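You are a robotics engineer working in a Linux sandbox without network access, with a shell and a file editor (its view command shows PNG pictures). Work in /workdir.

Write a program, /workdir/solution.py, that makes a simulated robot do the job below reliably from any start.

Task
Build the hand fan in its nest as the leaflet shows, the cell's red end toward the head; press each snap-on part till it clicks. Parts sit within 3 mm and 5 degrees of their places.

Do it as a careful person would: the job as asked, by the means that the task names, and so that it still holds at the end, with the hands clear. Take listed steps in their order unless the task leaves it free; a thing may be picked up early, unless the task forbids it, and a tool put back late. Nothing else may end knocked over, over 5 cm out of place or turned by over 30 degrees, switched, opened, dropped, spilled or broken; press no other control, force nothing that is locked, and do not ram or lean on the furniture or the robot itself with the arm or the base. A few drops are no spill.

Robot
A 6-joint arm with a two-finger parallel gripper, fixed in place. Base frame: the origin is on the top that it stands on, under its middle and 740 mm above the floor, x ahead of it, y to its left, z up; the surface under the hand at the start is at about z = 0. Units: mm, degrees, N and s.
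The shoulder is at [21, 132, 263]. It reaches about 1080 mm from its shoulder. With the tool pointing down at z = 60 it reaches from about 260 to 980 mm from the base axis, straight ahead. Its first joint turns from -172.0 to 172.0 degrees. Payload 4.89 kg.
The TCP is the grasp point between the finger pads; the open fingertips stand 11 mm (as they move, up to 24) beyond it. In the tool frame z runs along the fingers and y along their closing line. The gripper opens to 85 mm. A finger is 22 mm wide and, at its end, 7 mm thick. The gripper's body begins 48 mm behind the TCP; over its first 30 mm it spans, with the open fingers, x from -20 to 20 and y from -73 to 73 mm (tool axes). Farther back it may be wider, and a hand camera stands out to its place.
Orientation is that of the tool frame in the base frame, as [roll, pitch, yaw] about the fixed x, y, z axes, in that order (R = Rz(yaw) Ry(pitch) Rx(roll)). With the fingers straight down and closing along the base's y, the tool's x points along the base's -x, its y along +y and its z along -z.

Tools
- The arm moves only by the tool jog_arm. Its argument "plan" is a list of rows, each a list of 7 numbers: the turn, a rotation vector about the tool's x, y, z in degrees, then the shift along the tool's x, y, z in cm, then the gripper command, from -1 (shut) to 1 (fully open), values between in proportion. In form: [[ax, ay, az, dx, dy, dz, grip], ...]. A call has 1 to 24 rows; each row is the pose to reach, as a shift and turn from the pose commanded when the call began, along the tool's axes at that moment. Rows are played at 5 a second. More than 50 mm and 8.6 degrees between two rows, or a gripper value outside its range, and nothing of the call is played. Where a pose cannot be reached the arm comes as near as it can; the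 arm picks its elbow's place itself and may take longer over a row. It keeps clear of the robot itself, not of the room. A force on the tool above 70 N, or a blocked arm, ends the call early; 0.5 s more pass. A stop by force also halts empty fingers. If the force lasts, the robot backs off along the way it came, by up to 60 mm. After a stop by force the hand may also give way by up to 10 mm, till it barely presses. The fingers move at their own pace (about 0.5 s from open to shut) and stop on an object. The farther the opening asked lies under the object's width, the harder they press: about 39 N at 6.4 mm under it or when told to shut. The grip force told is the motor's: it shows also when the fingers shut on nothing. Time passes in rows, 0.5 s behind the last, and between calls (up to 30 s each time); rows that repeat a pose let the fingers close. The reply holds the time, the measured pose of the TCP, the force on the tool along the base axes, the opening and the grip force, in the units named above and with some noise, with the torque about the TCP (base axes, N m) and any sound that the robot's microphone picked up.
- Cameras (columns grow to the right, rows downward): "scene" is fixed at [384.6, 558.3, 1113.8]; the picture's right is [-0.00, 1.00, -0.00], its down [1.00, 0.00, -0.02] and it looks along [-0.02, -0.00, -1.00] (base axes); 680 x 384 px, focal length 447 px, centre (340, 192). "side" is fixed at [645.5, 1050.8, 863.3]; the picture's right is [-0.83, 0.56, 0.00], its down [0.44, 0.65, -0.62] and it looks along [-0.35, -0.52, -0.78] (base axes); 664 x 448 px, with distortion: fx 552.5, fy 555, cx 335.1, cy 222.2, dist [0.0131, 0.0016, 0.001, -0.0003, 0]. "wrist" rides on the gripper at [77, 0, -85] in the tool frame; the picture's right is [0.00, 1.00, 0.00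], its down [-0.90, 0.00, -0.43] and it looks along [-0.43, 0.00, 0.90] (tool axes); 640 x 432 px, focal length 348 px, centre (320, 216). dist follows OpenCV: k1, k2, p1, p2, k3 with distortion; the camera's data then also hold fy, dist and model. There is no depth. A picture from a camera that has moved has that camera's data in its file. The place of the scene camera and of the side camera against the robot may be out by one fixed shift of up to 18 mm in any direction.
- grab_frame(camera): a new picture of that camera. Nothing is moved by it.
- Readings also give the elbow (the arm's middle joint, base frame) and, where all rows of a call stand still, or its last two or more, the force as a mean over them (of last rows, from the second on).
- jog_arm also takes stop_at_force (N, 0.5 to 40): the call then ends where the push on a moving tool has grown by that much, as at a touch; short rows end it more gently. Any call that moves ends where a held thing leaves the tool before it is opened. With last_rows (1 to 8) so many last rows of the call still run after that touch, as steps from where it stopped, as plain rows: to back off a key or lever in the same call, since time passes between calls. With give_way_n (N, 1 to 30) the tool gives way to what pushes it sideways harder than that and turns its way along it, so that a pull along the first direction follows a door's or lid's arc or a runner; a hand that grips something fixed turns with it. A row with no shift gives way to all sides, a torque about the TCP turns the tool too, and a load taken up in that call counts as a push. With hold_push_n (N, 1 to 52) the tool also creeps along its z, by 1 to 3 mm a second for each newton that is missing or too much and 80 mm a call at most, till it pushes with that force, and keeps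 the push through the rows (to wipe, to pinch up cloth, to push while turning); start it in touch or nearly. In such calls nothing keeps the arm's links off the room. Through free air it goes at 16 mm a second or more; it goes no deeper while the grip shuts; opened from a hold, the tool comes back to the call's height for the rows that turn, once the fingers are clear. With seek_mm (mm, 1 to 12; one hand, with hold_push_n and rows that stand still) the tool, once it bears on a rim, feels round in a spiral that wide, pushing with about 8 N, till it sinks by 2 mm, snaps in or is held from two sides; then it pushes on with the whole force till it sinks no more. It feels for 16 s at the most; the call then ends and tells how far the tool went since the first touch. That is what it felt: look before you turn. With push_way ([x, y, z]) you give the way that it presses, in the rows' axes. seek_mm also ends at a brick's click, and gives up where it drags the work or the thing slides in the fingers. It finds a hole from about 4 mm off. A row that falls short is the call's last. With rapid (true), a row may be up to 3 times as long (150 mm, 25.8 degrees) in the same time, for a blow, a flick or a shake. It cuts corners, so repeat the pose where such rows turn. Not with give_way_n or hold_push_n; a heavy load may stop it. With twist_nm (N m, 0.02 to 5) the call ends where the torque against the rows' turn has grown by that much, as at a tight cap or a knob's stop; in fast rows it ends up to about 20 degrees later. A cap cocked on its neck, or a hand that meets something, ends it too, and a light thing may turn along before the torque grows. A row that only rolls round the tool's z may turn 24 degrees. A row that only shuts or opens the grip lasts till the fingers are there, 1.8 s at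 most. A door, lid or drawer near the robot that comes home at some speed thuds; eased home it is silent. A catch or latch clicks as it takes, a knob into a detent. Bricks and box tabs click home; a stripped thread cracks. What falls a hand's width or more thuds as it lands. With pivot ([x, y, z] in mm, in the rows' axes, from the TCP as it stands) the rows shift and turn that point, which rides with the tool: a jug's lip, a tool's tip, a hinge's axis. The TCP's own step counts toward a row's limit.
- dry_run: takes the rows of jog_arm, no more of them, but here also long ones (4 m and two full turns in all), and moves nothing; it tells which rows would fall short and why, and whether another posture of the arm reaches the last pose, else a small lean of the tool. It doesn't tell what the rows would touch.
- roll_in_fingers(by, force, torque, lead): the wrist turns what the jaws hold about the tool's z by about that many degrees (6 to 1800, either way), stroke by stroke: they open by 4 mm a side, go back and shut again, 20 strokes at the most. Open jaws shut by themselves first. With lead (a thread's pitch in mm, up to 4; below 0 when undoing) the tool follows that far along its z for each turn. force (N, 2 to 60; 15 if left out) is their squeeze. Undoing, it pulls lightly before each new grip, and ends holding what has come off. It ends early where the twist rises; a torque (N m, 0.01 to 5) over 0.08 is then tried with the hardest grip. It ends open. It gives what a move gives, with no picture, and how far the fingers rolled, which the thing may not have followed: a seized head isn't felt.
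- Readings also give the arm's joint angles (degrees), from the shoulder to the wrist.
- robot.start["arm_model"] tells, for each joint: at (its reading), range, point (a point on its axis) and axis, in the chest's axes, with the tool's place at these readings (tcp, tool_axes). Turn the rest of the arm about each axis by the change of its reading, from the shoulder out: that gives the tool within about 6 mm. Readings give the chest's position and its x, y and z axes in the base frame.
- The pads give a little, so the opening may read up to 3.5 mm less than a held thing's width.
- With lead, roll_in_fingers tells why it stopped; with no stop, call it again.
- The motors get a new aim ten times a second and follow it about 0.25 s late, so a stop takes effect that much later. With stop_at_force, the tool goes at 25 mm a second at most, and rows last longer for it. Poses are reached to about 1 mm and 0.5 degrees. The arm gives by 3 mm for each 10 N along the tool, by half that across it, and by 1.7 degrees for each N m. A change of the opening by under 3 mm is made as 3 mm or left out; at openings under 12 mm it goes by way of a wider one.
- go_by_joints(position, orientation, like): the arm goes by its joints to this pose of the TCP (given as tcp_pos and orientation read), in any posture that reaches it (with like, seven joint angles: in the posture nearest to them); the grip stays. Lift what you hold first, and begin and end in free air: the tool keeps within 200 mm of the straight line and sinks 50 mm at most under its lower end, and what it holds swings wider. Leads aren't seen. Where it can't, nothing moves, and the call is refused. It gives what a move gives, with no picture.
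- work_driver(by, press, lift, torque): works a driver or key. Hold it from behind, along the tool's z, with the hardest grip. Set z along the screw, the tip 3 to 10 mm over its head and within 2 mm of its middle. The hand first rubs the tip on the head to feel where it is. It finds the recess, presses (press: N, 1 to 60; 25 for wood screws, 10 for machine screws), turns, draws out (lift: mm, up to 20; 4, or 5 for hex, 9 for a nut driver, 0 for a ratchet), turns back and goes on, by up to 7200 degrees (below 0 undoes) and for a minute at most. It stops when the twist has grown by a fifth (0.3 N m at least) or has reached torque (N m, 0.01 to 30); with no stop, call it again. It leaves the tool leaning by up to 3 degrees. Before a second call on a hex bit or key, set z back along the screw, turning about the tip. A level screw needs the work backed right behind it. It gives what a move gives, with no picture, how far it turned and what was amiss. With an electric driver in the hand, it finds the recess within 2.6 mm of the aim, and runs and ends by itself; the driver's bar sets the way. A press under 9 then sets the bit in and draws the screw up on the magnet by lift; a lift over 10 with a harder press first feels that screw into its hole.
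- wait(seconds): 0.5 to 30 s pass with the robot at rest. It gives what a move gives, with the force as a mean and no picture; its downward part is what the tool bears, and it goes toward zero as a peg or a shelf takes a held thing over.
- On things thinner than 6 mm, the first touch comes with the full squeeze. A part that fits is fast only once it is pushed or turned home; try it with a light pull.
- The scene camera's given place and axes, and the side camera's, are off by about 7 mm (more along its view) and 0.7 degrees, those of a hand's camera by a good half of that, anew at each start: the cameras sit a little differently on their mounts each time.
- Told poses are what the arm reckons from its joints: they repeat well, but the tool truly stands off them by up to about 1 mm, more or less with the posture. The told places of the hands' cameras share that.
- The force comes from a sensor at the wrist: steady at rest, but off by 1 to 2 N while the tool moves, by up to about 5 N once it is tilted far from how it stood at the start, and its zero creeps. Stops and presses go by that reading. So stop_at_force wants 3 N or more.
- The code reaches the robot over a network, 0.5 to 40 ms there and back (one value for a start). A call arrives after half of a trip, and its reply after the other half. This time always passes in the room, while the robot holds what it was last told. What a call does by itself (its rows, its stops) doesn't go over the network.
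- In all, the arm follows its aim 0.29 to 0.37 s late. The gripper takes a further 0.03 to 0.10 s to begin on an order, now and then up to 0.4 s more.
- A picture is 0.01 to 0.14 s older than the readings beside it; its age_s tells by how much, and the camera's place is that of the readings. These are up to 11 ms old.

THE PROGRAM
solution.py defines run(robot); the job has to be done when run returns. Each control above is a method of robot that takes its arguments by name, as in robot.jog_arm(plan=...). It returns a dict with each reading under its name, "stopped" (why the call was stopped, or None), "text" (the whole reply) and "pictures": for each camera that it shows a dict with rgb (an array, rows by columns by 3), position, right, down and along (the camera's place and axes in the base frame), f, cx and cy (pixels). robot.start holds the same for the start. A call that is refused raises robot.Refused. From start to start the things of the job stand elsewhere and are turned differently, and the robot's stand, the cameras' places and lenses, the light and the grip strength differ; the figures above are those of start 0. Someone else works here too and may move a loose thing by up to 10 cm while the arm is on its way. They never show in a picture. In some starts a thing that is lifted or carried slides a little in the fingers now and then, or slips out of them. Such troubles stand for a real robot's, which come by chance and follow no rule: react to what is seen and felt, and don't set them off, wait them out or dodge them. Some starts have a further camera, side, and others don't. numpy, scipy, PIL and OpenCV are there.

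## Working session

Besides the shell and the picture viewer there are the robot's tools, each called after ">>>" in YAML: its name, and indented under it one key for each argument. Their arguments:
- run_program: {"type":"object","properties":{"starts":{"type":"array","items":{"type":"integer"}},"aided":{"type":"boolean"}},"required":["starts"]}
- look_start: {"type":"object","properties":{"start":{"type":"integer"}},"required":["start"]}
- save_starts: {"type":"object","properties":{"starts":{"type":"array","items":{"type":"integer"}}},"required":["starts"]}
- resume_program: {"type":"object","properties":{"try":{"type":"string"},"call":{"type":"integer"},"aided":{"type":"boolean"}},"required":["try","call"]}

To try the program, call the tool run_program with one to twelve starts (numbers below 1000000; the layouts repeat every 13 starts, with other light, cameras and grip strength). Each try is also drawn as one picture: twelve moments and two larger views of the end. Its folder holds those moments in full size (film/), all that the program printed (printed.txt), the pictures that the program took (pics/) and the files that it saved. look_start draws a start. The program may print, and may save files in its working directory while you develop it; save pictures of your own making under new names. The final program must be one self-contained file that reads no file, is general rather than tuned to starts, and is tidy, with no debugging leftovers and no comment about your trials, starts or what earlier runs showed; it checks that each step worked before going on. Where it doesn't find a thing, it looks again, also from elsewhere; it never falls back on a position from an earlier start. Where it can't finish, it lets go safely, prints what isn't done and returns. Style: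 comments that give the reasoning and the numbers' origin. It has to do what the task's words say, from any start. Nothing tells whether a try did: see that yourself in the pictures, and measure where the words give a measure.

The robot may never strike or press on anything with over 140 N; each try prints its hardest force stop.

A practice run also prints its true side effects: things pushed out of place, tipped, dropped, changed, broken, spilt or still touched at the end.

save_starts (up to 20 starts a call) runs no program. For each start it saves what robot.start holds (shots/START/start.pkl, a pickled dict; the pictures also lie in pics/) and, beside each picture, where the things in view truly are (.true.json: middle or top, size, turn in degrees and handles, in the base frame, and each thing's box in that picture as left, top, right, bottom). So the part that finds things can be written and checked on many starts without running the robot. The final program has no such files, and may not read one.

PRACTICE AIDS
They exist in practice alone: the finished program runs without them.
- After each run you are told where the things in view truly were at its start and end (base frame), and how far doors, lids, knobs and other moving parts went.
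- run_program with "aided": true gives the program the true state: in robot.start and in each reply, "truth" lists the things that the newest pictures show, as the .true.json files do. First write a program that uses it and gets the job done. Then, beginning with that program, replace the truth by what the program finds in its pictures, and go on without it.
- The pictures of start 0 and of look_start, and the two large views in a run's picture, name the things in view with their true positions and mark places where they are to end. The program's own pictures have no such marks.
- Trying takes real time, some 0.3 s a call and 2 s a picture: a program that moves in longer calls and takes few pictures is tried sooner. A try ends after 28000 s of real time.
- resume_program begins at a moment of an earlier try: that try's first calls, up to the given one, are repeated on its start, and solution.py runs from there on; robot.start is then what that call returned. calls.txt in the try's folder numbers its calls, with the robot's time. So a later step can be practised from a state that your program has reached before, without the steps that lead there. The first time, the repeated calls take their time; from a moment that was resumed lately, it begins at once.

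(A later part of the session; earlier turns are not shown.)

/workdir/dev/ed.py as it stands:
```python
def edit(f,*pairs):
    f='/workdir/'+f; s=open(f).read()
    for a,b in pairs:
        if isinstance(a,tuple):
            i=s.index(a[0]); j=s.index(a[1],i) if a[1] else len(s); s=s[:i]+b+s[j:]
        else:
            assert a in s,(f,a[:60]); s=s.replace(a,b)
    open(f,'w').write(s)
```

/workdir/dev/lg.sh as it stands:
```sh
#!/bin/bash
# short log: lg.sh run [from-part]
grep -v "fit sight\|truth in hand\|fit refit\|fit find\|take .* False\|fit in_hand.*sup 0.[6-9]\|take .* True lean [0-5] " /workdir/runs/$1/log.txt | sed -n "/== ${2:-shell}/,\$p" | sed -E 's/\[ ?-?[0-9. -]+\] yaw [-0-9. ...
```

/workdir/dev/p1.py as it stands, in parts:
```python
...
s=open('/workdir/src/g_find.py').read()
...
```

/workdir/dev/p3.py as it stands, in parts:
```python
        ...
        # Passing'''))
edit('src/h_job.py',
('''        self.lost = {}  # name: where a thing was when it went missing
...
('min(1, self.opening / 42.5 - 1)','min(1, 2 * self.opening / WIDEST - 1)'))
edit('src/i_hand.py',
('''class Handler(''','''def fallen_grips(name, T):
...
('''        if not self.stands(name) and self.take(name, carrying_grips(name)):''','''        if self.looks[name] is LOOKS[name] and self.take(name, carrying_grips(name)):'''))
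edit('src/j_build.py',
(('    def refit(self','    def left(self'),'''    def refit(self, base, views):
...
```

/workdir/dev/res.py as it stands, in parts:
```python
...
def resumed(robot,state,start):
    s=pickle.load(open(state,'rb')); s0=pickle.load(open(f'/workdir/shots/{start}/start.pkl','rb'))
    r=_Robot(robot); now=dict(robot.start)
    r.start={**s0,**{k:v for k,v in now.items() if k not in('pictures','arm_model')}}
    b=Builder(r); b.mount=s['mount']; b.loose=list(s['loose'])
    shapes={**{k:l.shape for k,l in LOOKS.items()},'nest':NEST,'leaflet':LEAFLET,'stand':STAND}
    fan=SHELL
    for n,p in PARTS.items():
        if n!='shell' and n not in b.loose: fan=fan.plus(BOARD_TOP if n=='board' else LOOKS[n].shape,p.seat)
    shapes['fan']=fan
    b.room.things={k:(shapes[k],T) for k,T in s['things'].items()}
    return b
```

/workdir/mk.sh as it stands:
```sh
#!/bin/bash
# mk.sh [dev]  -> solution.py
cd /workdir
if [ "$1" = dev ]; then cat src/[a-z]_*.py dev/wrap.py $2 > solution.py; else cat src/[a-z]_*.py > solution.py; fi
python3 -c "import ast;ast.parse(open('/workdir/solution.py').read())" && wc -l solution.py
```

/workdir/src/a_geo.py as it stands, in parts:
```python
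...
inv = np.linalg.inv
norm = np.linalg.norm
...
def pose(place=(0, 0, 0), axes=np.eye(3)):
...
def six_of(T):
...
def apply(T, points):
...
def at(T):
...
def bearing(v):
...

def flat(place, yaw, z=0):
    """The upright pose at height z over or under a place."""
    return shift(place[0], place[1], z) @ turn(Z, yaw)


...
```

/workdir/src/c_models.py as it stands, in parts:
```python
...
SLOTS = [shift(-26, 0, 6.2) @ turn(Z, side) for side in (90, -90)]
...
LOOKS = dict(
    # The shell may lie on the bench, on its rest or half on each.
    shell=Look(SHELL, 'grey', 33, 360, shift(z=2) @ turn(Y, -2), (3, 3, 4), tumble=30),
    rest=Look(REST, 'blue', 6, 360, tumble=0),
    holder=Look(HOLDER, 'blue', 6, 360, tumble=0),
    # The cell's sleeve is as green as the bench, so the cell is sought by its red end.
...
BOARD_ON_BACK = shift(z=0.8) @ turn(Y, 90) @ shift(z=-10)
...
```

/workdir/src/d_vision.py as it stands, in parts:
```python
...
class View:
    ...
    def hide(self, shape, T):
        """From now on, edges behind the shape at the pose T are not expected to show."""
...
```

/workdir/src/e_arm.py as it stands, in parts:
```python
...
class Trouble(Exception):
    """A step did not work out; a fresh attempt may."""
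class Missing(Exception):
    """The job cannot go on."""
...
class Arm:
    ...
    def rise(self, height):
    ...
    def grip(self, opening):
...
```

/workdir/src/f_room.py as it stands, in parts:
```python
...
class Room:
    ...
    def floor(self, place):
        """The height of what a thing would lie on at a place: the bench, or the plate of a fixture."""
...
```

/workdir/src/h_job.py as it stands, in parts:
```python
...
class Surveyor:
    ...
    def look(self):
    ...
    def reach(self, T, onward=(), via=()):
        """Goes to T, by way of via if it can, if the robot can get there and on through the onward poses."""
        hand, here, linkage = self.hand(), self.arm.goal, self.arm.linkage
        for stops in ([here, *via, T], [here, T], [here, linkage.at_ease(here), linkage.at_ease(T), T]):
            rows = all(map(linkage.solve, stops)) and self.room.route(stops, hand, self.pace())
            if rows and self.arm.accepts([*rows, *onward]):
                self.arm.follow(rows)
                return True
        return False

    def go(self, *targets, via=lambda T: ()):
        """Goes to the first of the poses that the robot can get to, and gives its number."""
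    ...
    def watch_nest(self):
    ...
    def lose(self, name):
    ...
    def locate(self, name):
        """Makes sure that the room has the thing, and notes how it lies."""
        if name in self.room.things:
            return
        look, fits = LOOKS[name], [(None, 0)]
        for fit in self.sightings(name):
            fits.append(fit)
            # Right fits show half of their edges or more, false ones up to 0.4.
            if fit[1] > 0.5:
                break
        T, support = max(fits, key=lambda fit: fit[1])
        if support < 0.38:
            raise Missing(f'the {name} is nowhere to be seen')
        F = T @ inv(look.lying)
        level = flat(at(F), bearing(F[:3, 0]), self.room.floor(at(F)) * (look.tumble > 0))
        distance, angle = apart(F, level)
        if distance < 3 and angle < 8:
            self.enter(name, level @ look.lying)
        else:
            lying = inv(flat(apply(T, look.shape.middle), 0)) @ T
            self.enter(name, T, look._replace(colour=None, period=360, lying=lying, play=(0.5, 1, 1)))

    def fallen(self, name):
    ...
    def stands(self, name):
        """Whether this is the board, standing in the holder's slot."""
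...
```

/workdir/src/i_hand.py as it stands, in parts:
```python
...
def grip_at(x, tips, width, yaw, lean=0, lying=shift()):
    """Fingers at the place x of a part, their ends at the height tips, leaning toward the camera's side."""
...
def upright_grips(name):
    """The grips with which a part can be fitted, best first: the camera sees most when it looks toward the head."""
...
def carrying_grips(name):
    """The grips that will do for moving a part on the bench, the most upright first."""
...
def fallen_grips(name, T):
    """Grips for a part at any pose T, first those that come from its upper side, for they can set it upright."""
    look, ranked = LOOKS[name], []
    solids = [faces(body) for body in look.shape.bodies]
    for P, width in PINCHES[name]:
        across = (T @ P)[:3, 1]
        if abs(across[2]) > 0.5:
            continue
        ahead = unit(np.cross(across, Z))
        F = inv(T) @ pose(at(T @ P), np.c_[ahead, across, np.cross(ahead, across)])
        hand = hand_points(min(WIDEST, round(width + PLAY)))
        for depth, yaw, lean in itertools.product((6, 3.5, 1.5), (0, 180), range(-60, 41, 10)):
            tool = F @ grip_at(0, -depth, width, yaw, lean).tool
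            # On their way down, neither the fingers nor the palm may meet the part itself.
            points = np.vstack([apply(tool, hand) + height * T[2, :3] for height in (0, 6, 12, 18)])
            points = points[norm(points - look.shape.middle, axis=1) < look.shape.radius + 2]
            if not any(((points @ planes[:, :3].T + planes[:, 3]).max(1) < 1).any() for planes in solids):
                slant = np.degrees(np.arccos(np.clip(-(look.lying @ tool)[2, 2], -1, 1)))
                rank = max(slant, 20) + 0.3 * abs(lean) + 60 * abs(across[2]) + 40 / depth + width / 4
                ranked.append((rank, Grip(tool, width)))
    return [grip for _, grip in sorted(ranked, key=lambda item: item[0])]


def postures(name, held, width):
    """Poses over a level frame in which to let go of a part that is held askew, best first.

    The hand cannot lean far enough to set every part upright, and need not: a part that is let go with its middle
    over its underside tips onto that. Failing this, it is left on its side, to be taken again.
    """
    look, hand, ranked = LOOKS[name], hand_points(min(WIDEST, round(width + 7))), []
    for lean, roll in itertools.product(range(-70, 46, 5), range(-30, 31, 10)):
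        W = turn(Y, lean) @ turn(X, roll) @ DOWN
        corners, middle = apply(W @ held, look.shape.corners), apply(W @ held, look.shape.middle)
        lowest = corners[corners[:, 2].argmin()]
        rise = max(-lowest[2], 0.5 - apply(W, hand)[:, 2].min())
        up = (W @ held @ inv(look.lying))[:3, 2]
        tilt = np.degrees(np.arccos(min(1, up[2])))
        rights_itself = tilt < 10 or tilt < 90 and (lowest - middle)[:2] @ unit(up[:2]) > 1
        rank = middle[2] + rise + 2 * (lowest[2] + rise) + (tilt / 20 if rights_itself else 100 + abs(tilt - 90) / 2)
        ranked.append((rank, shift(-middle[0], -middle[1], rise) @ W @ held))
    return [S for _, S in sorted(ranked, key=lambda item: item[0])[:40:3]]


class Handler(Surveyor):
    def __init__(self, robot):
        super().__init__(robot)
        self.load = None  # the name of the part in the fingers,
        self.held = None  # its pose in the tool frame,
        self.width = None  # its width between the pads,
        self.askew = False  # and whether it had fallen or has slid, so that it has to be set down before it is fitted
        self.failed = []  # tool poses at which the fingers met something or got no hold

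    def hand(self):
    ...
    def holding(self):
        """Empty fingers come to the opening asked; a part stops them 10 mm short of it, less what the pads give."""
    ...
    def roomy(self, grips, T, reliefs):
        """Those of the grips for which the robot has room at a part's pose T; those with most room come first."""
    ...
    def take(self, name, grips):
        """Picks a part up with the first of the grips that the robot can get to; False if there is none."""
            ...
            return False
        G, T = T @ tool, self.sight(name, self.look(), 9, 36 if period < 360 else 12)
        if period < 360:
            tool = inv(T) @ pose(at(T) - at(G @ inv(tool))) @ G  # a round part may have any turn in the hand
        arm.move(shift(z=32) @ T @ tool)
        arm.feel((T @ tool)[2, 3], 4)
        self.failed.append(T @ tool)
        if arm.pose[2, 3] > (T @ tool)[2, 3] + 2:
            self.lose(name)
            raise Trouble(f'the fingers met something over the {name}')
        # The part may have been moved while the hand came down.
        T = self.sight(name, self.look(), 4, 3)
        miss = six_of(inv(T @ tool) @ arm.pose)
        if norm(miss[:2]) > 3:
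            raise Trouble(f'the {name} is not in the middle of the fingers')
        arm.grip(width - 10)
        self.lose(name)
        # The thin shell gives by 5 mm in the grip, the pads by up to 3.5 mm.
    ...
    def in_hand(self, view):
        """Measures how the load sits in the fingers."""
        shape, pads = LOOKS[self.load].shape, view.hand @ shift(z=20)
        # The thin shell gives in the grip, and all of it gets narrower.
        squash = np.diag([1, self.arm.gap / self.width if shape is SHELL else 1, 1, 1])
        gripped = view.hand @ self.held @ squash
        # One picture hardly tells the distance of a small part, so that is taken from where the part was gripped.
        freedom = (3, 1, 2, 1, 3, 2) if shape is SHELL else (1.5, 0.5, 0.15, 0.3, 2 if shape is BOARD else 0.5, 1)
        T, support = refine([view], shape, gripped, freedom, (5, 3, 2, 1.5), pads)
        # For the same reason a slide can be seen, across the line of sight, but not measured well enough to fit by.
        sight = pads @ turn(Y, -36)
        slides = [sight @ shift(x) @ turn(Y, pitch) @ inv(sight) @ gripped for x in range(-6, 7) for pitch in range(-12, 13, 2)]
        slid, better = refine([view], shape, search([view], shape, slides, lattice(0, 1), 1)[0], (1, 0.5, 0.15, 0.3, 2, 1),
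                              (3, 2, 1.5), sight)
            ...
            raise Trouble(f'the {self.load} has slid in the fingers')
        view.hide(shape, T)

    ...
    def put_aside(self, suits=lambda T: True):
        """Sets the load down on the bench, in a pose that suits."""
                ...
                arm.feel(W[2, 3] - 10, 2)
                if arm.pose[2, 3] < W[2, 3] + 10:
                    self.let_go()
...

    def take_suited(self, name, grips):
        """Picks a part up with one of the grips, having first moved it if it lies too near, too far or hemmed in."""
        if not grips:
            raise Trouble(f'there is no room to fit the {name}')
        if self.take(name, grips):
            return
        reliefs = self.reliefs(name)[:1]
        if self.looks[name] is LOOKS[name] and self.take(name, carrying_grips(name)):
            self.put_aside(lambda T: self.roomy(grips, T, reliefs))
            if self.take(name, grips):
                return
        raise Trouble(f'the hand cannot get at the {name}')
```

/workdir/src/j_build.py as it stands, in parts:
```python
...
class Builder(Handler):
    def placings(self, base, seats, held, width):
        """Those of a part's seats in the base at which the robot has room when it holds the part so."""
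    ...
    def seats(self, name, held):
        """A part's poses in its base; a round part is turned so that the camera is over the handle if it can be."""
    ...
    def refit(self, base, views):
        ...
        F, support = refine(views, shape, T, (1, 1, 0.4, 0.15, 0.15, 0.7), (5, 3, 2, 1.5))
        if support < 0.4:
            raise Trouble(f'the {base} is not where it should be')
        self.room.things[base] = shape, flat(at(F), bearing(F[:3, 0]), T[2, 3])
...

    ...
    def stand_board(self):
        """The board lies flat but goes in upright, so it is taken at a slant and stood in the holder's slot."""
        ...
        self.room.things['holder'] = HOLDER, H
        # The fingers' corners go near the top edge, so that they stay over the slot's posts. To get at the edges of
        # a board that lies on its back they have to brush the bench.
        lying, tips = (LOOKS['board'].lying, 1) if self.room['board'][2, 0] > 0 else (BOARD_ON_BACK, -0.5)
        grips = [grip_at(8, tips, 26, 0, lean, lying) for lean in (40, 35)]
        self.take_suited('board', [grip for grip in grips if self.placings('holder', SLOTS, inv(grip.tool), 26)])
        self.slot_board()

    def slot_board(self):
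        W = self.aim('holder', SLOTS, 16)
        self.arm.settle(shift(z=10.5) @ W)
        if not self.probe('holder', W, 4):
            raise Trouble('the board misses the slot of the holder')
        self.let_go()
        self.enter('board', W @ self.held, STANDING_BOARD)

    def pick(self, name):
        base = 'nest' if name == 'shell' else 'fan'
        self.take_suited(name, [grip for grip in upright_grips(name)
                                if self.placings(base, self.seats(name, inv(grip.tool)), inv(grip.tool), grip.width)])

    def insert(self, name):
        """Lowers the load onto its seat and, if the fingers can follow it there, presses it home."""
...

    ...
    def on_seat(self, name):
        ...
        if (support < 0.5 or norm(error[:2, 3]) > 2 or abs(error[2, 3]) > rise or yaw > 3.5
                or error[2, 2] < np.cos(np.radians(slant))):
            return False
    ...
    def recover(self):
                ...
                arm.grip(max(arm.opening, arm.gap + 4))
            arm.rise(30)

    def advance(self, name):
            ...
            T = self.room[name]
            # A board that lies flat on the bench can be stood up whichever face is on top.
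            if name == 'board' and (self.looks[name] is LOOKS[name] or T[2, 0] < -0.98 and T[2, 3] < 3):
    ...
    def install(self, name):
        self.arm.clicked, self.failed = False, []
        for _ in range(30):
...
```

View /workdir/dev/m1.png

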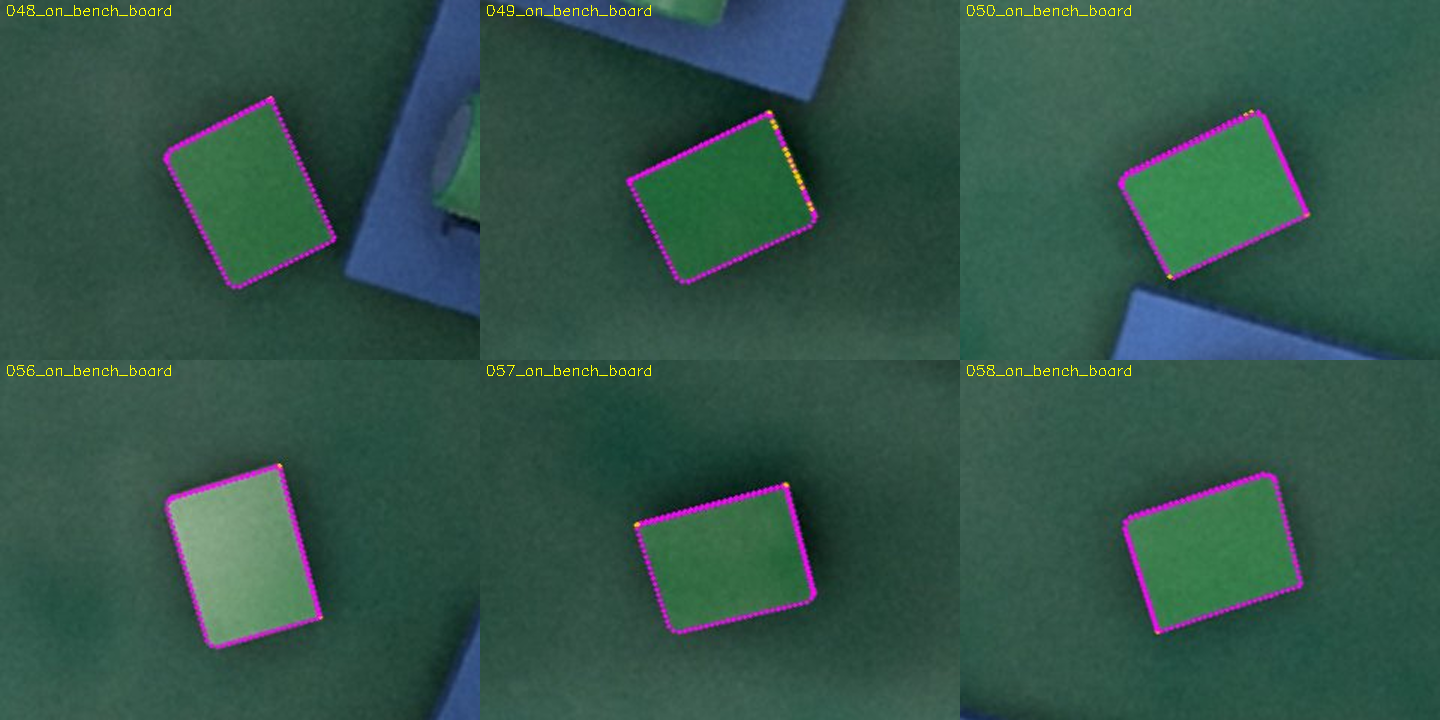

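```bash
cd /workdir && cat > dev/p4.py <<'E'
import sys; sys.path.insert(0,'/workdir/dev')
from ed import edit
edit('src/i_hand.py',
(("        # For the same reason a slide can be seen","        view.hide(shape, T)"),
'''        # For the same reason a slide shows, but cannot be measured well enough to fit the part by. A part that sits as
        # it was gripped shows 0.58 of its edges or more, unless the light is poor: then a fresh grip shows no more.
        self.askew = support < self.doubt or abs(six_of(inv(gripped) @ T)[0]) > 1.5
        if self.askew or not self.holding():
            self.doubt = max(0.3, min(self.doubt, support - 0.05))
            raise Trouble(f'the {self.load} has slid in the fingers')
        self.held = inv(view.hand) @ T @ inv(squash)
'''),
("        self.failed = []  # tool poses at which the fingers met something or got no hold\n",
 "        self.failed = []  # tool poses at which the fingers met something or got no hold\n"
 "        self.doubt = None  # the support under which a part is taken to have slid\n"),
("if arm.pose[2, 3] < W[2, 3] + 10:","if arm.pose[2, 3] < W[2, 3] + 10 + self.askew * LOOKS[name].shape.radius / 6:"),
("tilt = np.degrees(np.arccos(min(1, up[2])))","tilt = slope(up)"),
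("slant = np.degrees(np.arccos(np.clip(-(look.lying @ tool)[2, 2], -1, 1)))\n                rank = max(slant, 20)",
 "rank = max(slope(-(look.lying @ tool)[:3, 2]), 20)"),
(("    def take_suited(",None),
'''    def take_suited(self, name, grips):
        """Picks a part up with one of the grips; if it lies too near, too far or hemmed in, only moves it: False."""
        if self.take(name, grips):
            return True
        reliefs = self.reliefs(name)[:1]
        others = fallen_grips(name, self.room[name]) if self.fallen(name) else carrying_grips(name)
        if self.stands(name) or not self.take(name, others):
            raise Trouble(f'the hand cannot get at the {name}')
        self.put_aside(lambda T: self.askew or self.roomy(grips, T, reliefs))
        return False
'''))
edit('src/a_geo.py',("def flat(place,",'''def slope(v):
    """The angle between a direction and straight up."""
    return np.degrees(np.arctan2(norm(v[:2]), v[2]))


def flat(place,'''))
edit('src/h_job.py',("if fit[1] > 0.5:","if fit[1] > 0.45:"))
edit('src/j_build.py',
("        if support < 0.4:\n            raise Trouble(f'the {base} is not","        if support < 0.3:\n            raise Trouble(f'the {base} is not"),
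(("        # The fingers' corners go near","    def slot_board"),
'''        # The fingers' corners go near the top edge, so that they stay over the slot's posts. To get at the edges of
        # a board that lies on its back they have to brush the bench. On its components it may lie a little rolled.
        T = self.room['board']
        level = flat(apply(T, (0, 0, 10)), bearing(T[:3, 2]), self.room.floor(at(T)))
        lying, tips = (inv(level) @ T, 1) if T[2, 0] > 0 else (BOARD_ON_BACK, -0.5)
        grips = [grip_at(8, tips, 26, 0, lean, lying) for lean in (40, 35)]
        grips = [grip for grip in grips if self.placings('holder', SLOTS, inv(grip.tool), 26)]
        if not grips:
            raise Missing('there is no room to stand the board in the holder')
        if self.take_suited('board', grips):
            self.slot_board()

'''),
(("        self.take_suited(name, [grip for grip in upright_grips","    def insert"),
'''        grips = [grip for grip in upright_grips(name)
                 if self.placings(base, self.seats(name, inv(grip.tool)), inv(grip.tool), grip.width)]
        if not grips:
            raise Missing(f'there is no room to fit the {name}')
        return self.take_suited(name, grips)

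'''),
("                or error[2, 2] < np.cos(np.radians(slant))):","                or slope(error[:3, 2]) > slant):"),
(("            # A board that lies flat","        return False\n\n    def install"),
'''            # A board that lies flat can be stood up whichever face is on top.
            if name == 'board' and abs(T[2, 0]) > 0.96 and T[2, 3] < self.room.floor(at(T)) + 10:
                self.stand_board()
            elif self.fallen(name):
                self.take_suited(name, [])
            elif self.pick(name):
                self.insert(name)
'''),
("self.arm.clicked, self.failed = False, []","self.arm.clicked, self.failed, self.doubt = False, [], 0.55"))
E
python3 dev/p4.py && sed -n '/def advance/,/def leave/p' src/j_build.py
```

```text
    def advance(self, name):
        """Does the next thing that the part needs; True once it is fitted."""
        if self.load:
            self.put_aside()
        elif self.arm.clicked:
            return True
        elif self.on_seat(name):
            if not PARTS[name].top:
                return True
            self.push_home(name)
        else:
            self.locate(name)
            T = self.room[name]
            # A board that lies flat can be stood up whichever face is on top.
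            if name == 'board' and abs(T[2, 0]) > 0.96 and T[2, 3] < self.room.floor(at(T)) + 10:
                self.stand_board()
            elif self.fallen(name):
                self.take_suited(name, [])
            elif self.pick(name):
                self.insert(name)
        return False

    def install(self, name):
        self.arm.clicked, self.failed, self.doubt = False, [], 0.55
        for _ in range(30):
            try:
                if self.advance(name):
                    break
            except Trouble as trouble:
                print(f'{name}: {trouble}')
                with contextlib.suppress(Trouble):
                    self.recover()
        else:
            raise Missing(f'the {name} could not be fitted')
        self.loose.remove(name)
        if name != 'shell':
            shape, T = self.room.things['fan']
            self.room.things['fan'] = shape.plus(BOARD_TOP if name == 'board' else LOOKS[name].shape, PARTS[name].seat), T
        with contextlib.suppress(Trouble):
            self.earlier = self.watch_nest()
            self.refit('fan', list(self.earlier.values()))

    def leave(self):
```

```bash
cd /workdir && python3 - <<'E'
import sys; sys.path.insert(0,'dev')
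from ed import edit
edit('src/i_hand.py',("            raise Trouble(f'the hand cannot get at the {name}')","            self.lose(name)\n            raise Trouble(f'the hand cannot get at the {name}')"))
edit('src/j_build.py',("            arm.rise(30)\n","            if arm.pose[2, 3] < 130:\n                arm.rise(30)\n"))
edit('dev/res.py',("    return b","    b.stations=s['stations']; b.earlier=b.watch_nest()\n    return b"))
E
./mk.sh dev
```

```text
1854 solution.py
```

>>> run_program:
  starts: [14,16,17]
  aided: true

```text
start 14: the program ran to its end; ended at 1731 s after 983 calls; force stops 0; side effects: none; picture: runs/037_start14/film.png
truly, at the start (base frame, mm): rear shell middle [405.0, -42.0, 23.0], turned -69.0 degrees; circuit board middle [777.0, -448.0, 3.0], turned 113.0 degrees; fan motor middle [352.0, 98.0, 12.0], turned -170.0 degrees; small rotor middle [198.0, 54.0, 8.0], turned 135.0 degrees; battery cell middle [653.0, -418.0, 15.0], turned -57.0 degrees; handle cover middle [681.0, -296.0, 10.0], turned -121.0 degrees; speed knob middle [839.0, -423.0, 5.0], turned -144.0 degrees; tail loop middle [380.0, -298.0, 12.0], turned -138.0 degrees; front guard middle [426.0, -411.0, 6.0], turned 59.0 degrees; hub cap middle [747.0, -210.0, 5.0], turned -102.0 degrees; shell rest middle [404.0, -108.0, 8.0], turned -15.0 degrees; hand fan leaflet middle [787.0, 7.0, 133.0], turned -46.0 degrees
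truly, at the end (base frame, mm): rear shell middle [589.0, -189.0, 33.0], turned -45.0 degrees; circuit board middle [676.0, -359.0, 3.0], turned 176.0 degrees; fan motor middle [622.0, -155.0, 29.0], turned 55.0 degrees; small rotor middle [623.0, -155.0, 41.0], turned -32.0 degrees; battery cell middle [653.0, -418.0, 15.0], turned -57.0 degrees; handle cover middle [681.0, -296.0, 10.0], turned -120.0 degrees; speed knob middle [839.0, -423.0, 5.0], turned -144.0 degrees; tail loop middle [380.0, -298.0, 12.0], turned -138.0 degrees; front guard middle [426.0, -411.0, 6.0], turned 59.0 degrees; hub cap middle [747.0, -210.0, 5.0], turned -102.0 degrees; cell holder middle [641.0, -399.0, 7.0], turned -57.0 degrees; shell rest middle [404.0, -108.0, 8.0], turned -15.0 degrees; hand fan leaflet middle [787.0, 7.0, 133.0], turned -46.0 degrees
board: the board is no longer where it was seen
board: stopped in row 10: the held thing left the tool; the commanded pose is now the measured one
board: the hand cannot get at the board
board: the hand cannot get at the board
board: the hand cannot get at the board
board: the hand cannot get at the board
board: the hand cannot get at the board
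board: the hand cannot get at the board
board: the hand cannot get at the board
board: the hand cannot get at the board
board: the hand cannot get at the board
board: the hand cannot get at the board
board: the hand cannot get at the board
board: the hand cannot get at the board
board: the hand cannot get at the board
board: the hand cannot get at the board
board: the hand cannot get at the board
board: the hand cannot get at the board
board: the hand cannot get at the board
board: the hand cannot get at the board
board: the hand cannot get at the board
board: the hand cannot get at the board
board: the hand cannot get at the board
board: the hand cannot get at the board
board: the hand cannot get at the board
board: the hand cannot get at the board
board: the hand cannot get at the board
Stopped: the board could not be fitted. Not fitted: board, cell, cover, knob, tail, guard, cap.

start 16: the program ran to its end; ended at 93 s after 62 calls; force stops 0; side effects: none; picture: runs/037_start16/film.png
truly, at the start (base frame, mm): rear shell middle [249.0, -405.0, 26.0], turned -40.0 degrees; circuit board middle [172.0, -837.0, 3.0], turned -90.0 degrees; fan motor middle [323.0, -218.0, 12.0], turned 59.0 degrees; small rotor middle [274.0, -110.0, 8.0], turned 131.0 degrees; battery cell middle [171.0, -677.0, 15.0], turned -104.0 degrees; handle cover middle [332.0, -647.0, 10.0], turned 74.0 degrees; speed knob middle [434.0, -714.0, 5.0], turned -39.0 degrees; tail loop middle [190.0, -144.0, 12.0], turned -155.0 degrees; front guard middle [372.0, -800.0, 6.0], turned 98.0 degrees; hub cap middle [273.0, -831.0, 5.0], turned -145.0 degrees; shell rest middle [301.0, -330.0, 8.0], turned -90.0 degrees; cell holder middle [177.0, -655.0, 7.0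], turned -104.0 degrees; hand fan leaflet middle [560.0, -440.0, 133.0], turned -84.0 degrees
truly, at the end (base frame, mm): rear shell middle [56.0, -629.0, 18.0], turned -26.0 degrees; circuit board middle [172.0, -837.0, 3.0], turned -90.0 degrees; fan motor middle [323.0, -218.0, 12.0], turned 59.0 degrees; small rotor middle [274.0, -110.0, 8.0], turned 131.0 degrees; battery cell middle [171.0, -677.0, 15.0], turned -104.0 degrees; handle cover middle [332.0, -647.0, 10.0], turned 74.0 degrees; speed knob middle [434.0, -714.0, 5.0], turned -39.0 degrees; tail loop middle [190.0, -144.0, 12.0], turned -155.0 degrees; front guard middle [372.0, -800.0, 6.0], turned 98.0 degrees; hub cap middle [273.0, -831.0, 5.0], turned -145.0 degrees; cell holder middle [177.0, -655.0, 7.0], turned -104.0 degrees; shell rest middle [301.0, -330.0, 8.0], turned -90.0 degrees
shell: the shell has slid in the fingers
CRASH t(cv2.dilate((patches > 0.5).astype(np.uint8), np.ones((21, 21))))
                                                      ^^^^^^^^^^^^^^^^^^^^^^
AttributeError: 'bool' object has no attribute 'astype'

start 17: the program ran to its end; ended at 1893 s after 1005 calls; force stops 0; side effects: none; picture: runs/037_start17/film.png
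truly, at the start (base frame, mm): rear shell middle [179.0, 393.0, 24.0], turned 85.0 degrees; circuit board middle [231.0, 768.0, 3.0], turned 88.0 degrees; fan motor middle [422.0, 623.0, 12.0], turned -30.0 degrees; small rotor middle [168.0, 267.0, 8.0], turned 84.0 degrees; battery cell middle [345.0, 734.0, 15.0], turned 97.0 degrees; handle cover middle [132.0, 698.0, 10.0], turned 98.0 degrees; speed knob middle [398.0, 843.0, 5.0], turned -32.0 degrees; tail loop middle [400.0, 307.0, 12.0], turned -49.0 degrees; front guard middle [148.0, 858.0, 7.0], turned 176.0 degrees; hub cap middle [480.0, 600.0, 5.0], turned 44.0 degrees; shell rest middle [246.0, 396.0, 8.0], turned 96.0 degrees
truly, at the end (base frame, mm): rear shell middle [217.0, 550.0, 33.0], turned 90.0 degrees; circuit board middle [332.0, 670.0, 16.0], turned -180.0 degrees; fan motor middle [170.0, 550.0, 29.0], turned -30.0 degrees; small rotor middle [169.0, 550.0, 41.0], turned 77.0 degrees; battery cell middle [326.0, 692.0, 18.0], turned 111.0 degrees; handle cover middle [132.0, 698.0, 10.0], turned 98.0 degrees; speed knob middle [398.0, 843.0, 5.0], turned -32.0 degrees; tail loop middle [400.0, 307.0, 12.0], turned -49.0 degrees; front guard middle [148.0, 858.0, 7.0], turned 176.0 degrees; hub cap middle [480.0, 600.0, 5.0], turned 44.0 degrees; cell holder middle [349.0, 674.0, 13.0], turned 112.0 degrees; shell rest middle [246.0, 396.0, 8.0], turned 96.0 degrees; hand fan leaflet middle [-53.0, 547.0, 133.0], turned 89.0 degrees
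board: stopped in row 4: the held thing left the tool; the commanded pose is now the measured one
board: stopped in row 7: the held thing left the tool; the commanded pose is now the measured one
board: stopped in row 18: the held thing left the tool; the commanded pose is now the measured one
board: the fingers met something over the board
board: the fingers met something over the board
board: the fingers met something over the board
board: the fingers met something over the board
board: the fingers met something over the board
board: the fingers met something over the board
board: the fingers met something over the board
board: the fingers met something over the board
board: the fingers met something over the board
board: the fingers met something over the board
board: the fingers met something over the board
board: the fingers met something over the board
board: the fingers met something over the board
board: the fingers met something over the board
board: the fingers met something over the board
board: the fingers met something over the board
board: the fingers met something over the board
board: the fingers met something over the board
board: the fingers met something over the board
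board: the fingers met something over the board
board: the fingers did not get hold of the board
board: the fingers met something over the board
board: the fingers met something over the board
board: the fingers met something over the board
board: the fingers met something over the board
Stopped: the board could not be fitted. Not fitted: board, cell, cover, knob, tail, guard, cap.
```

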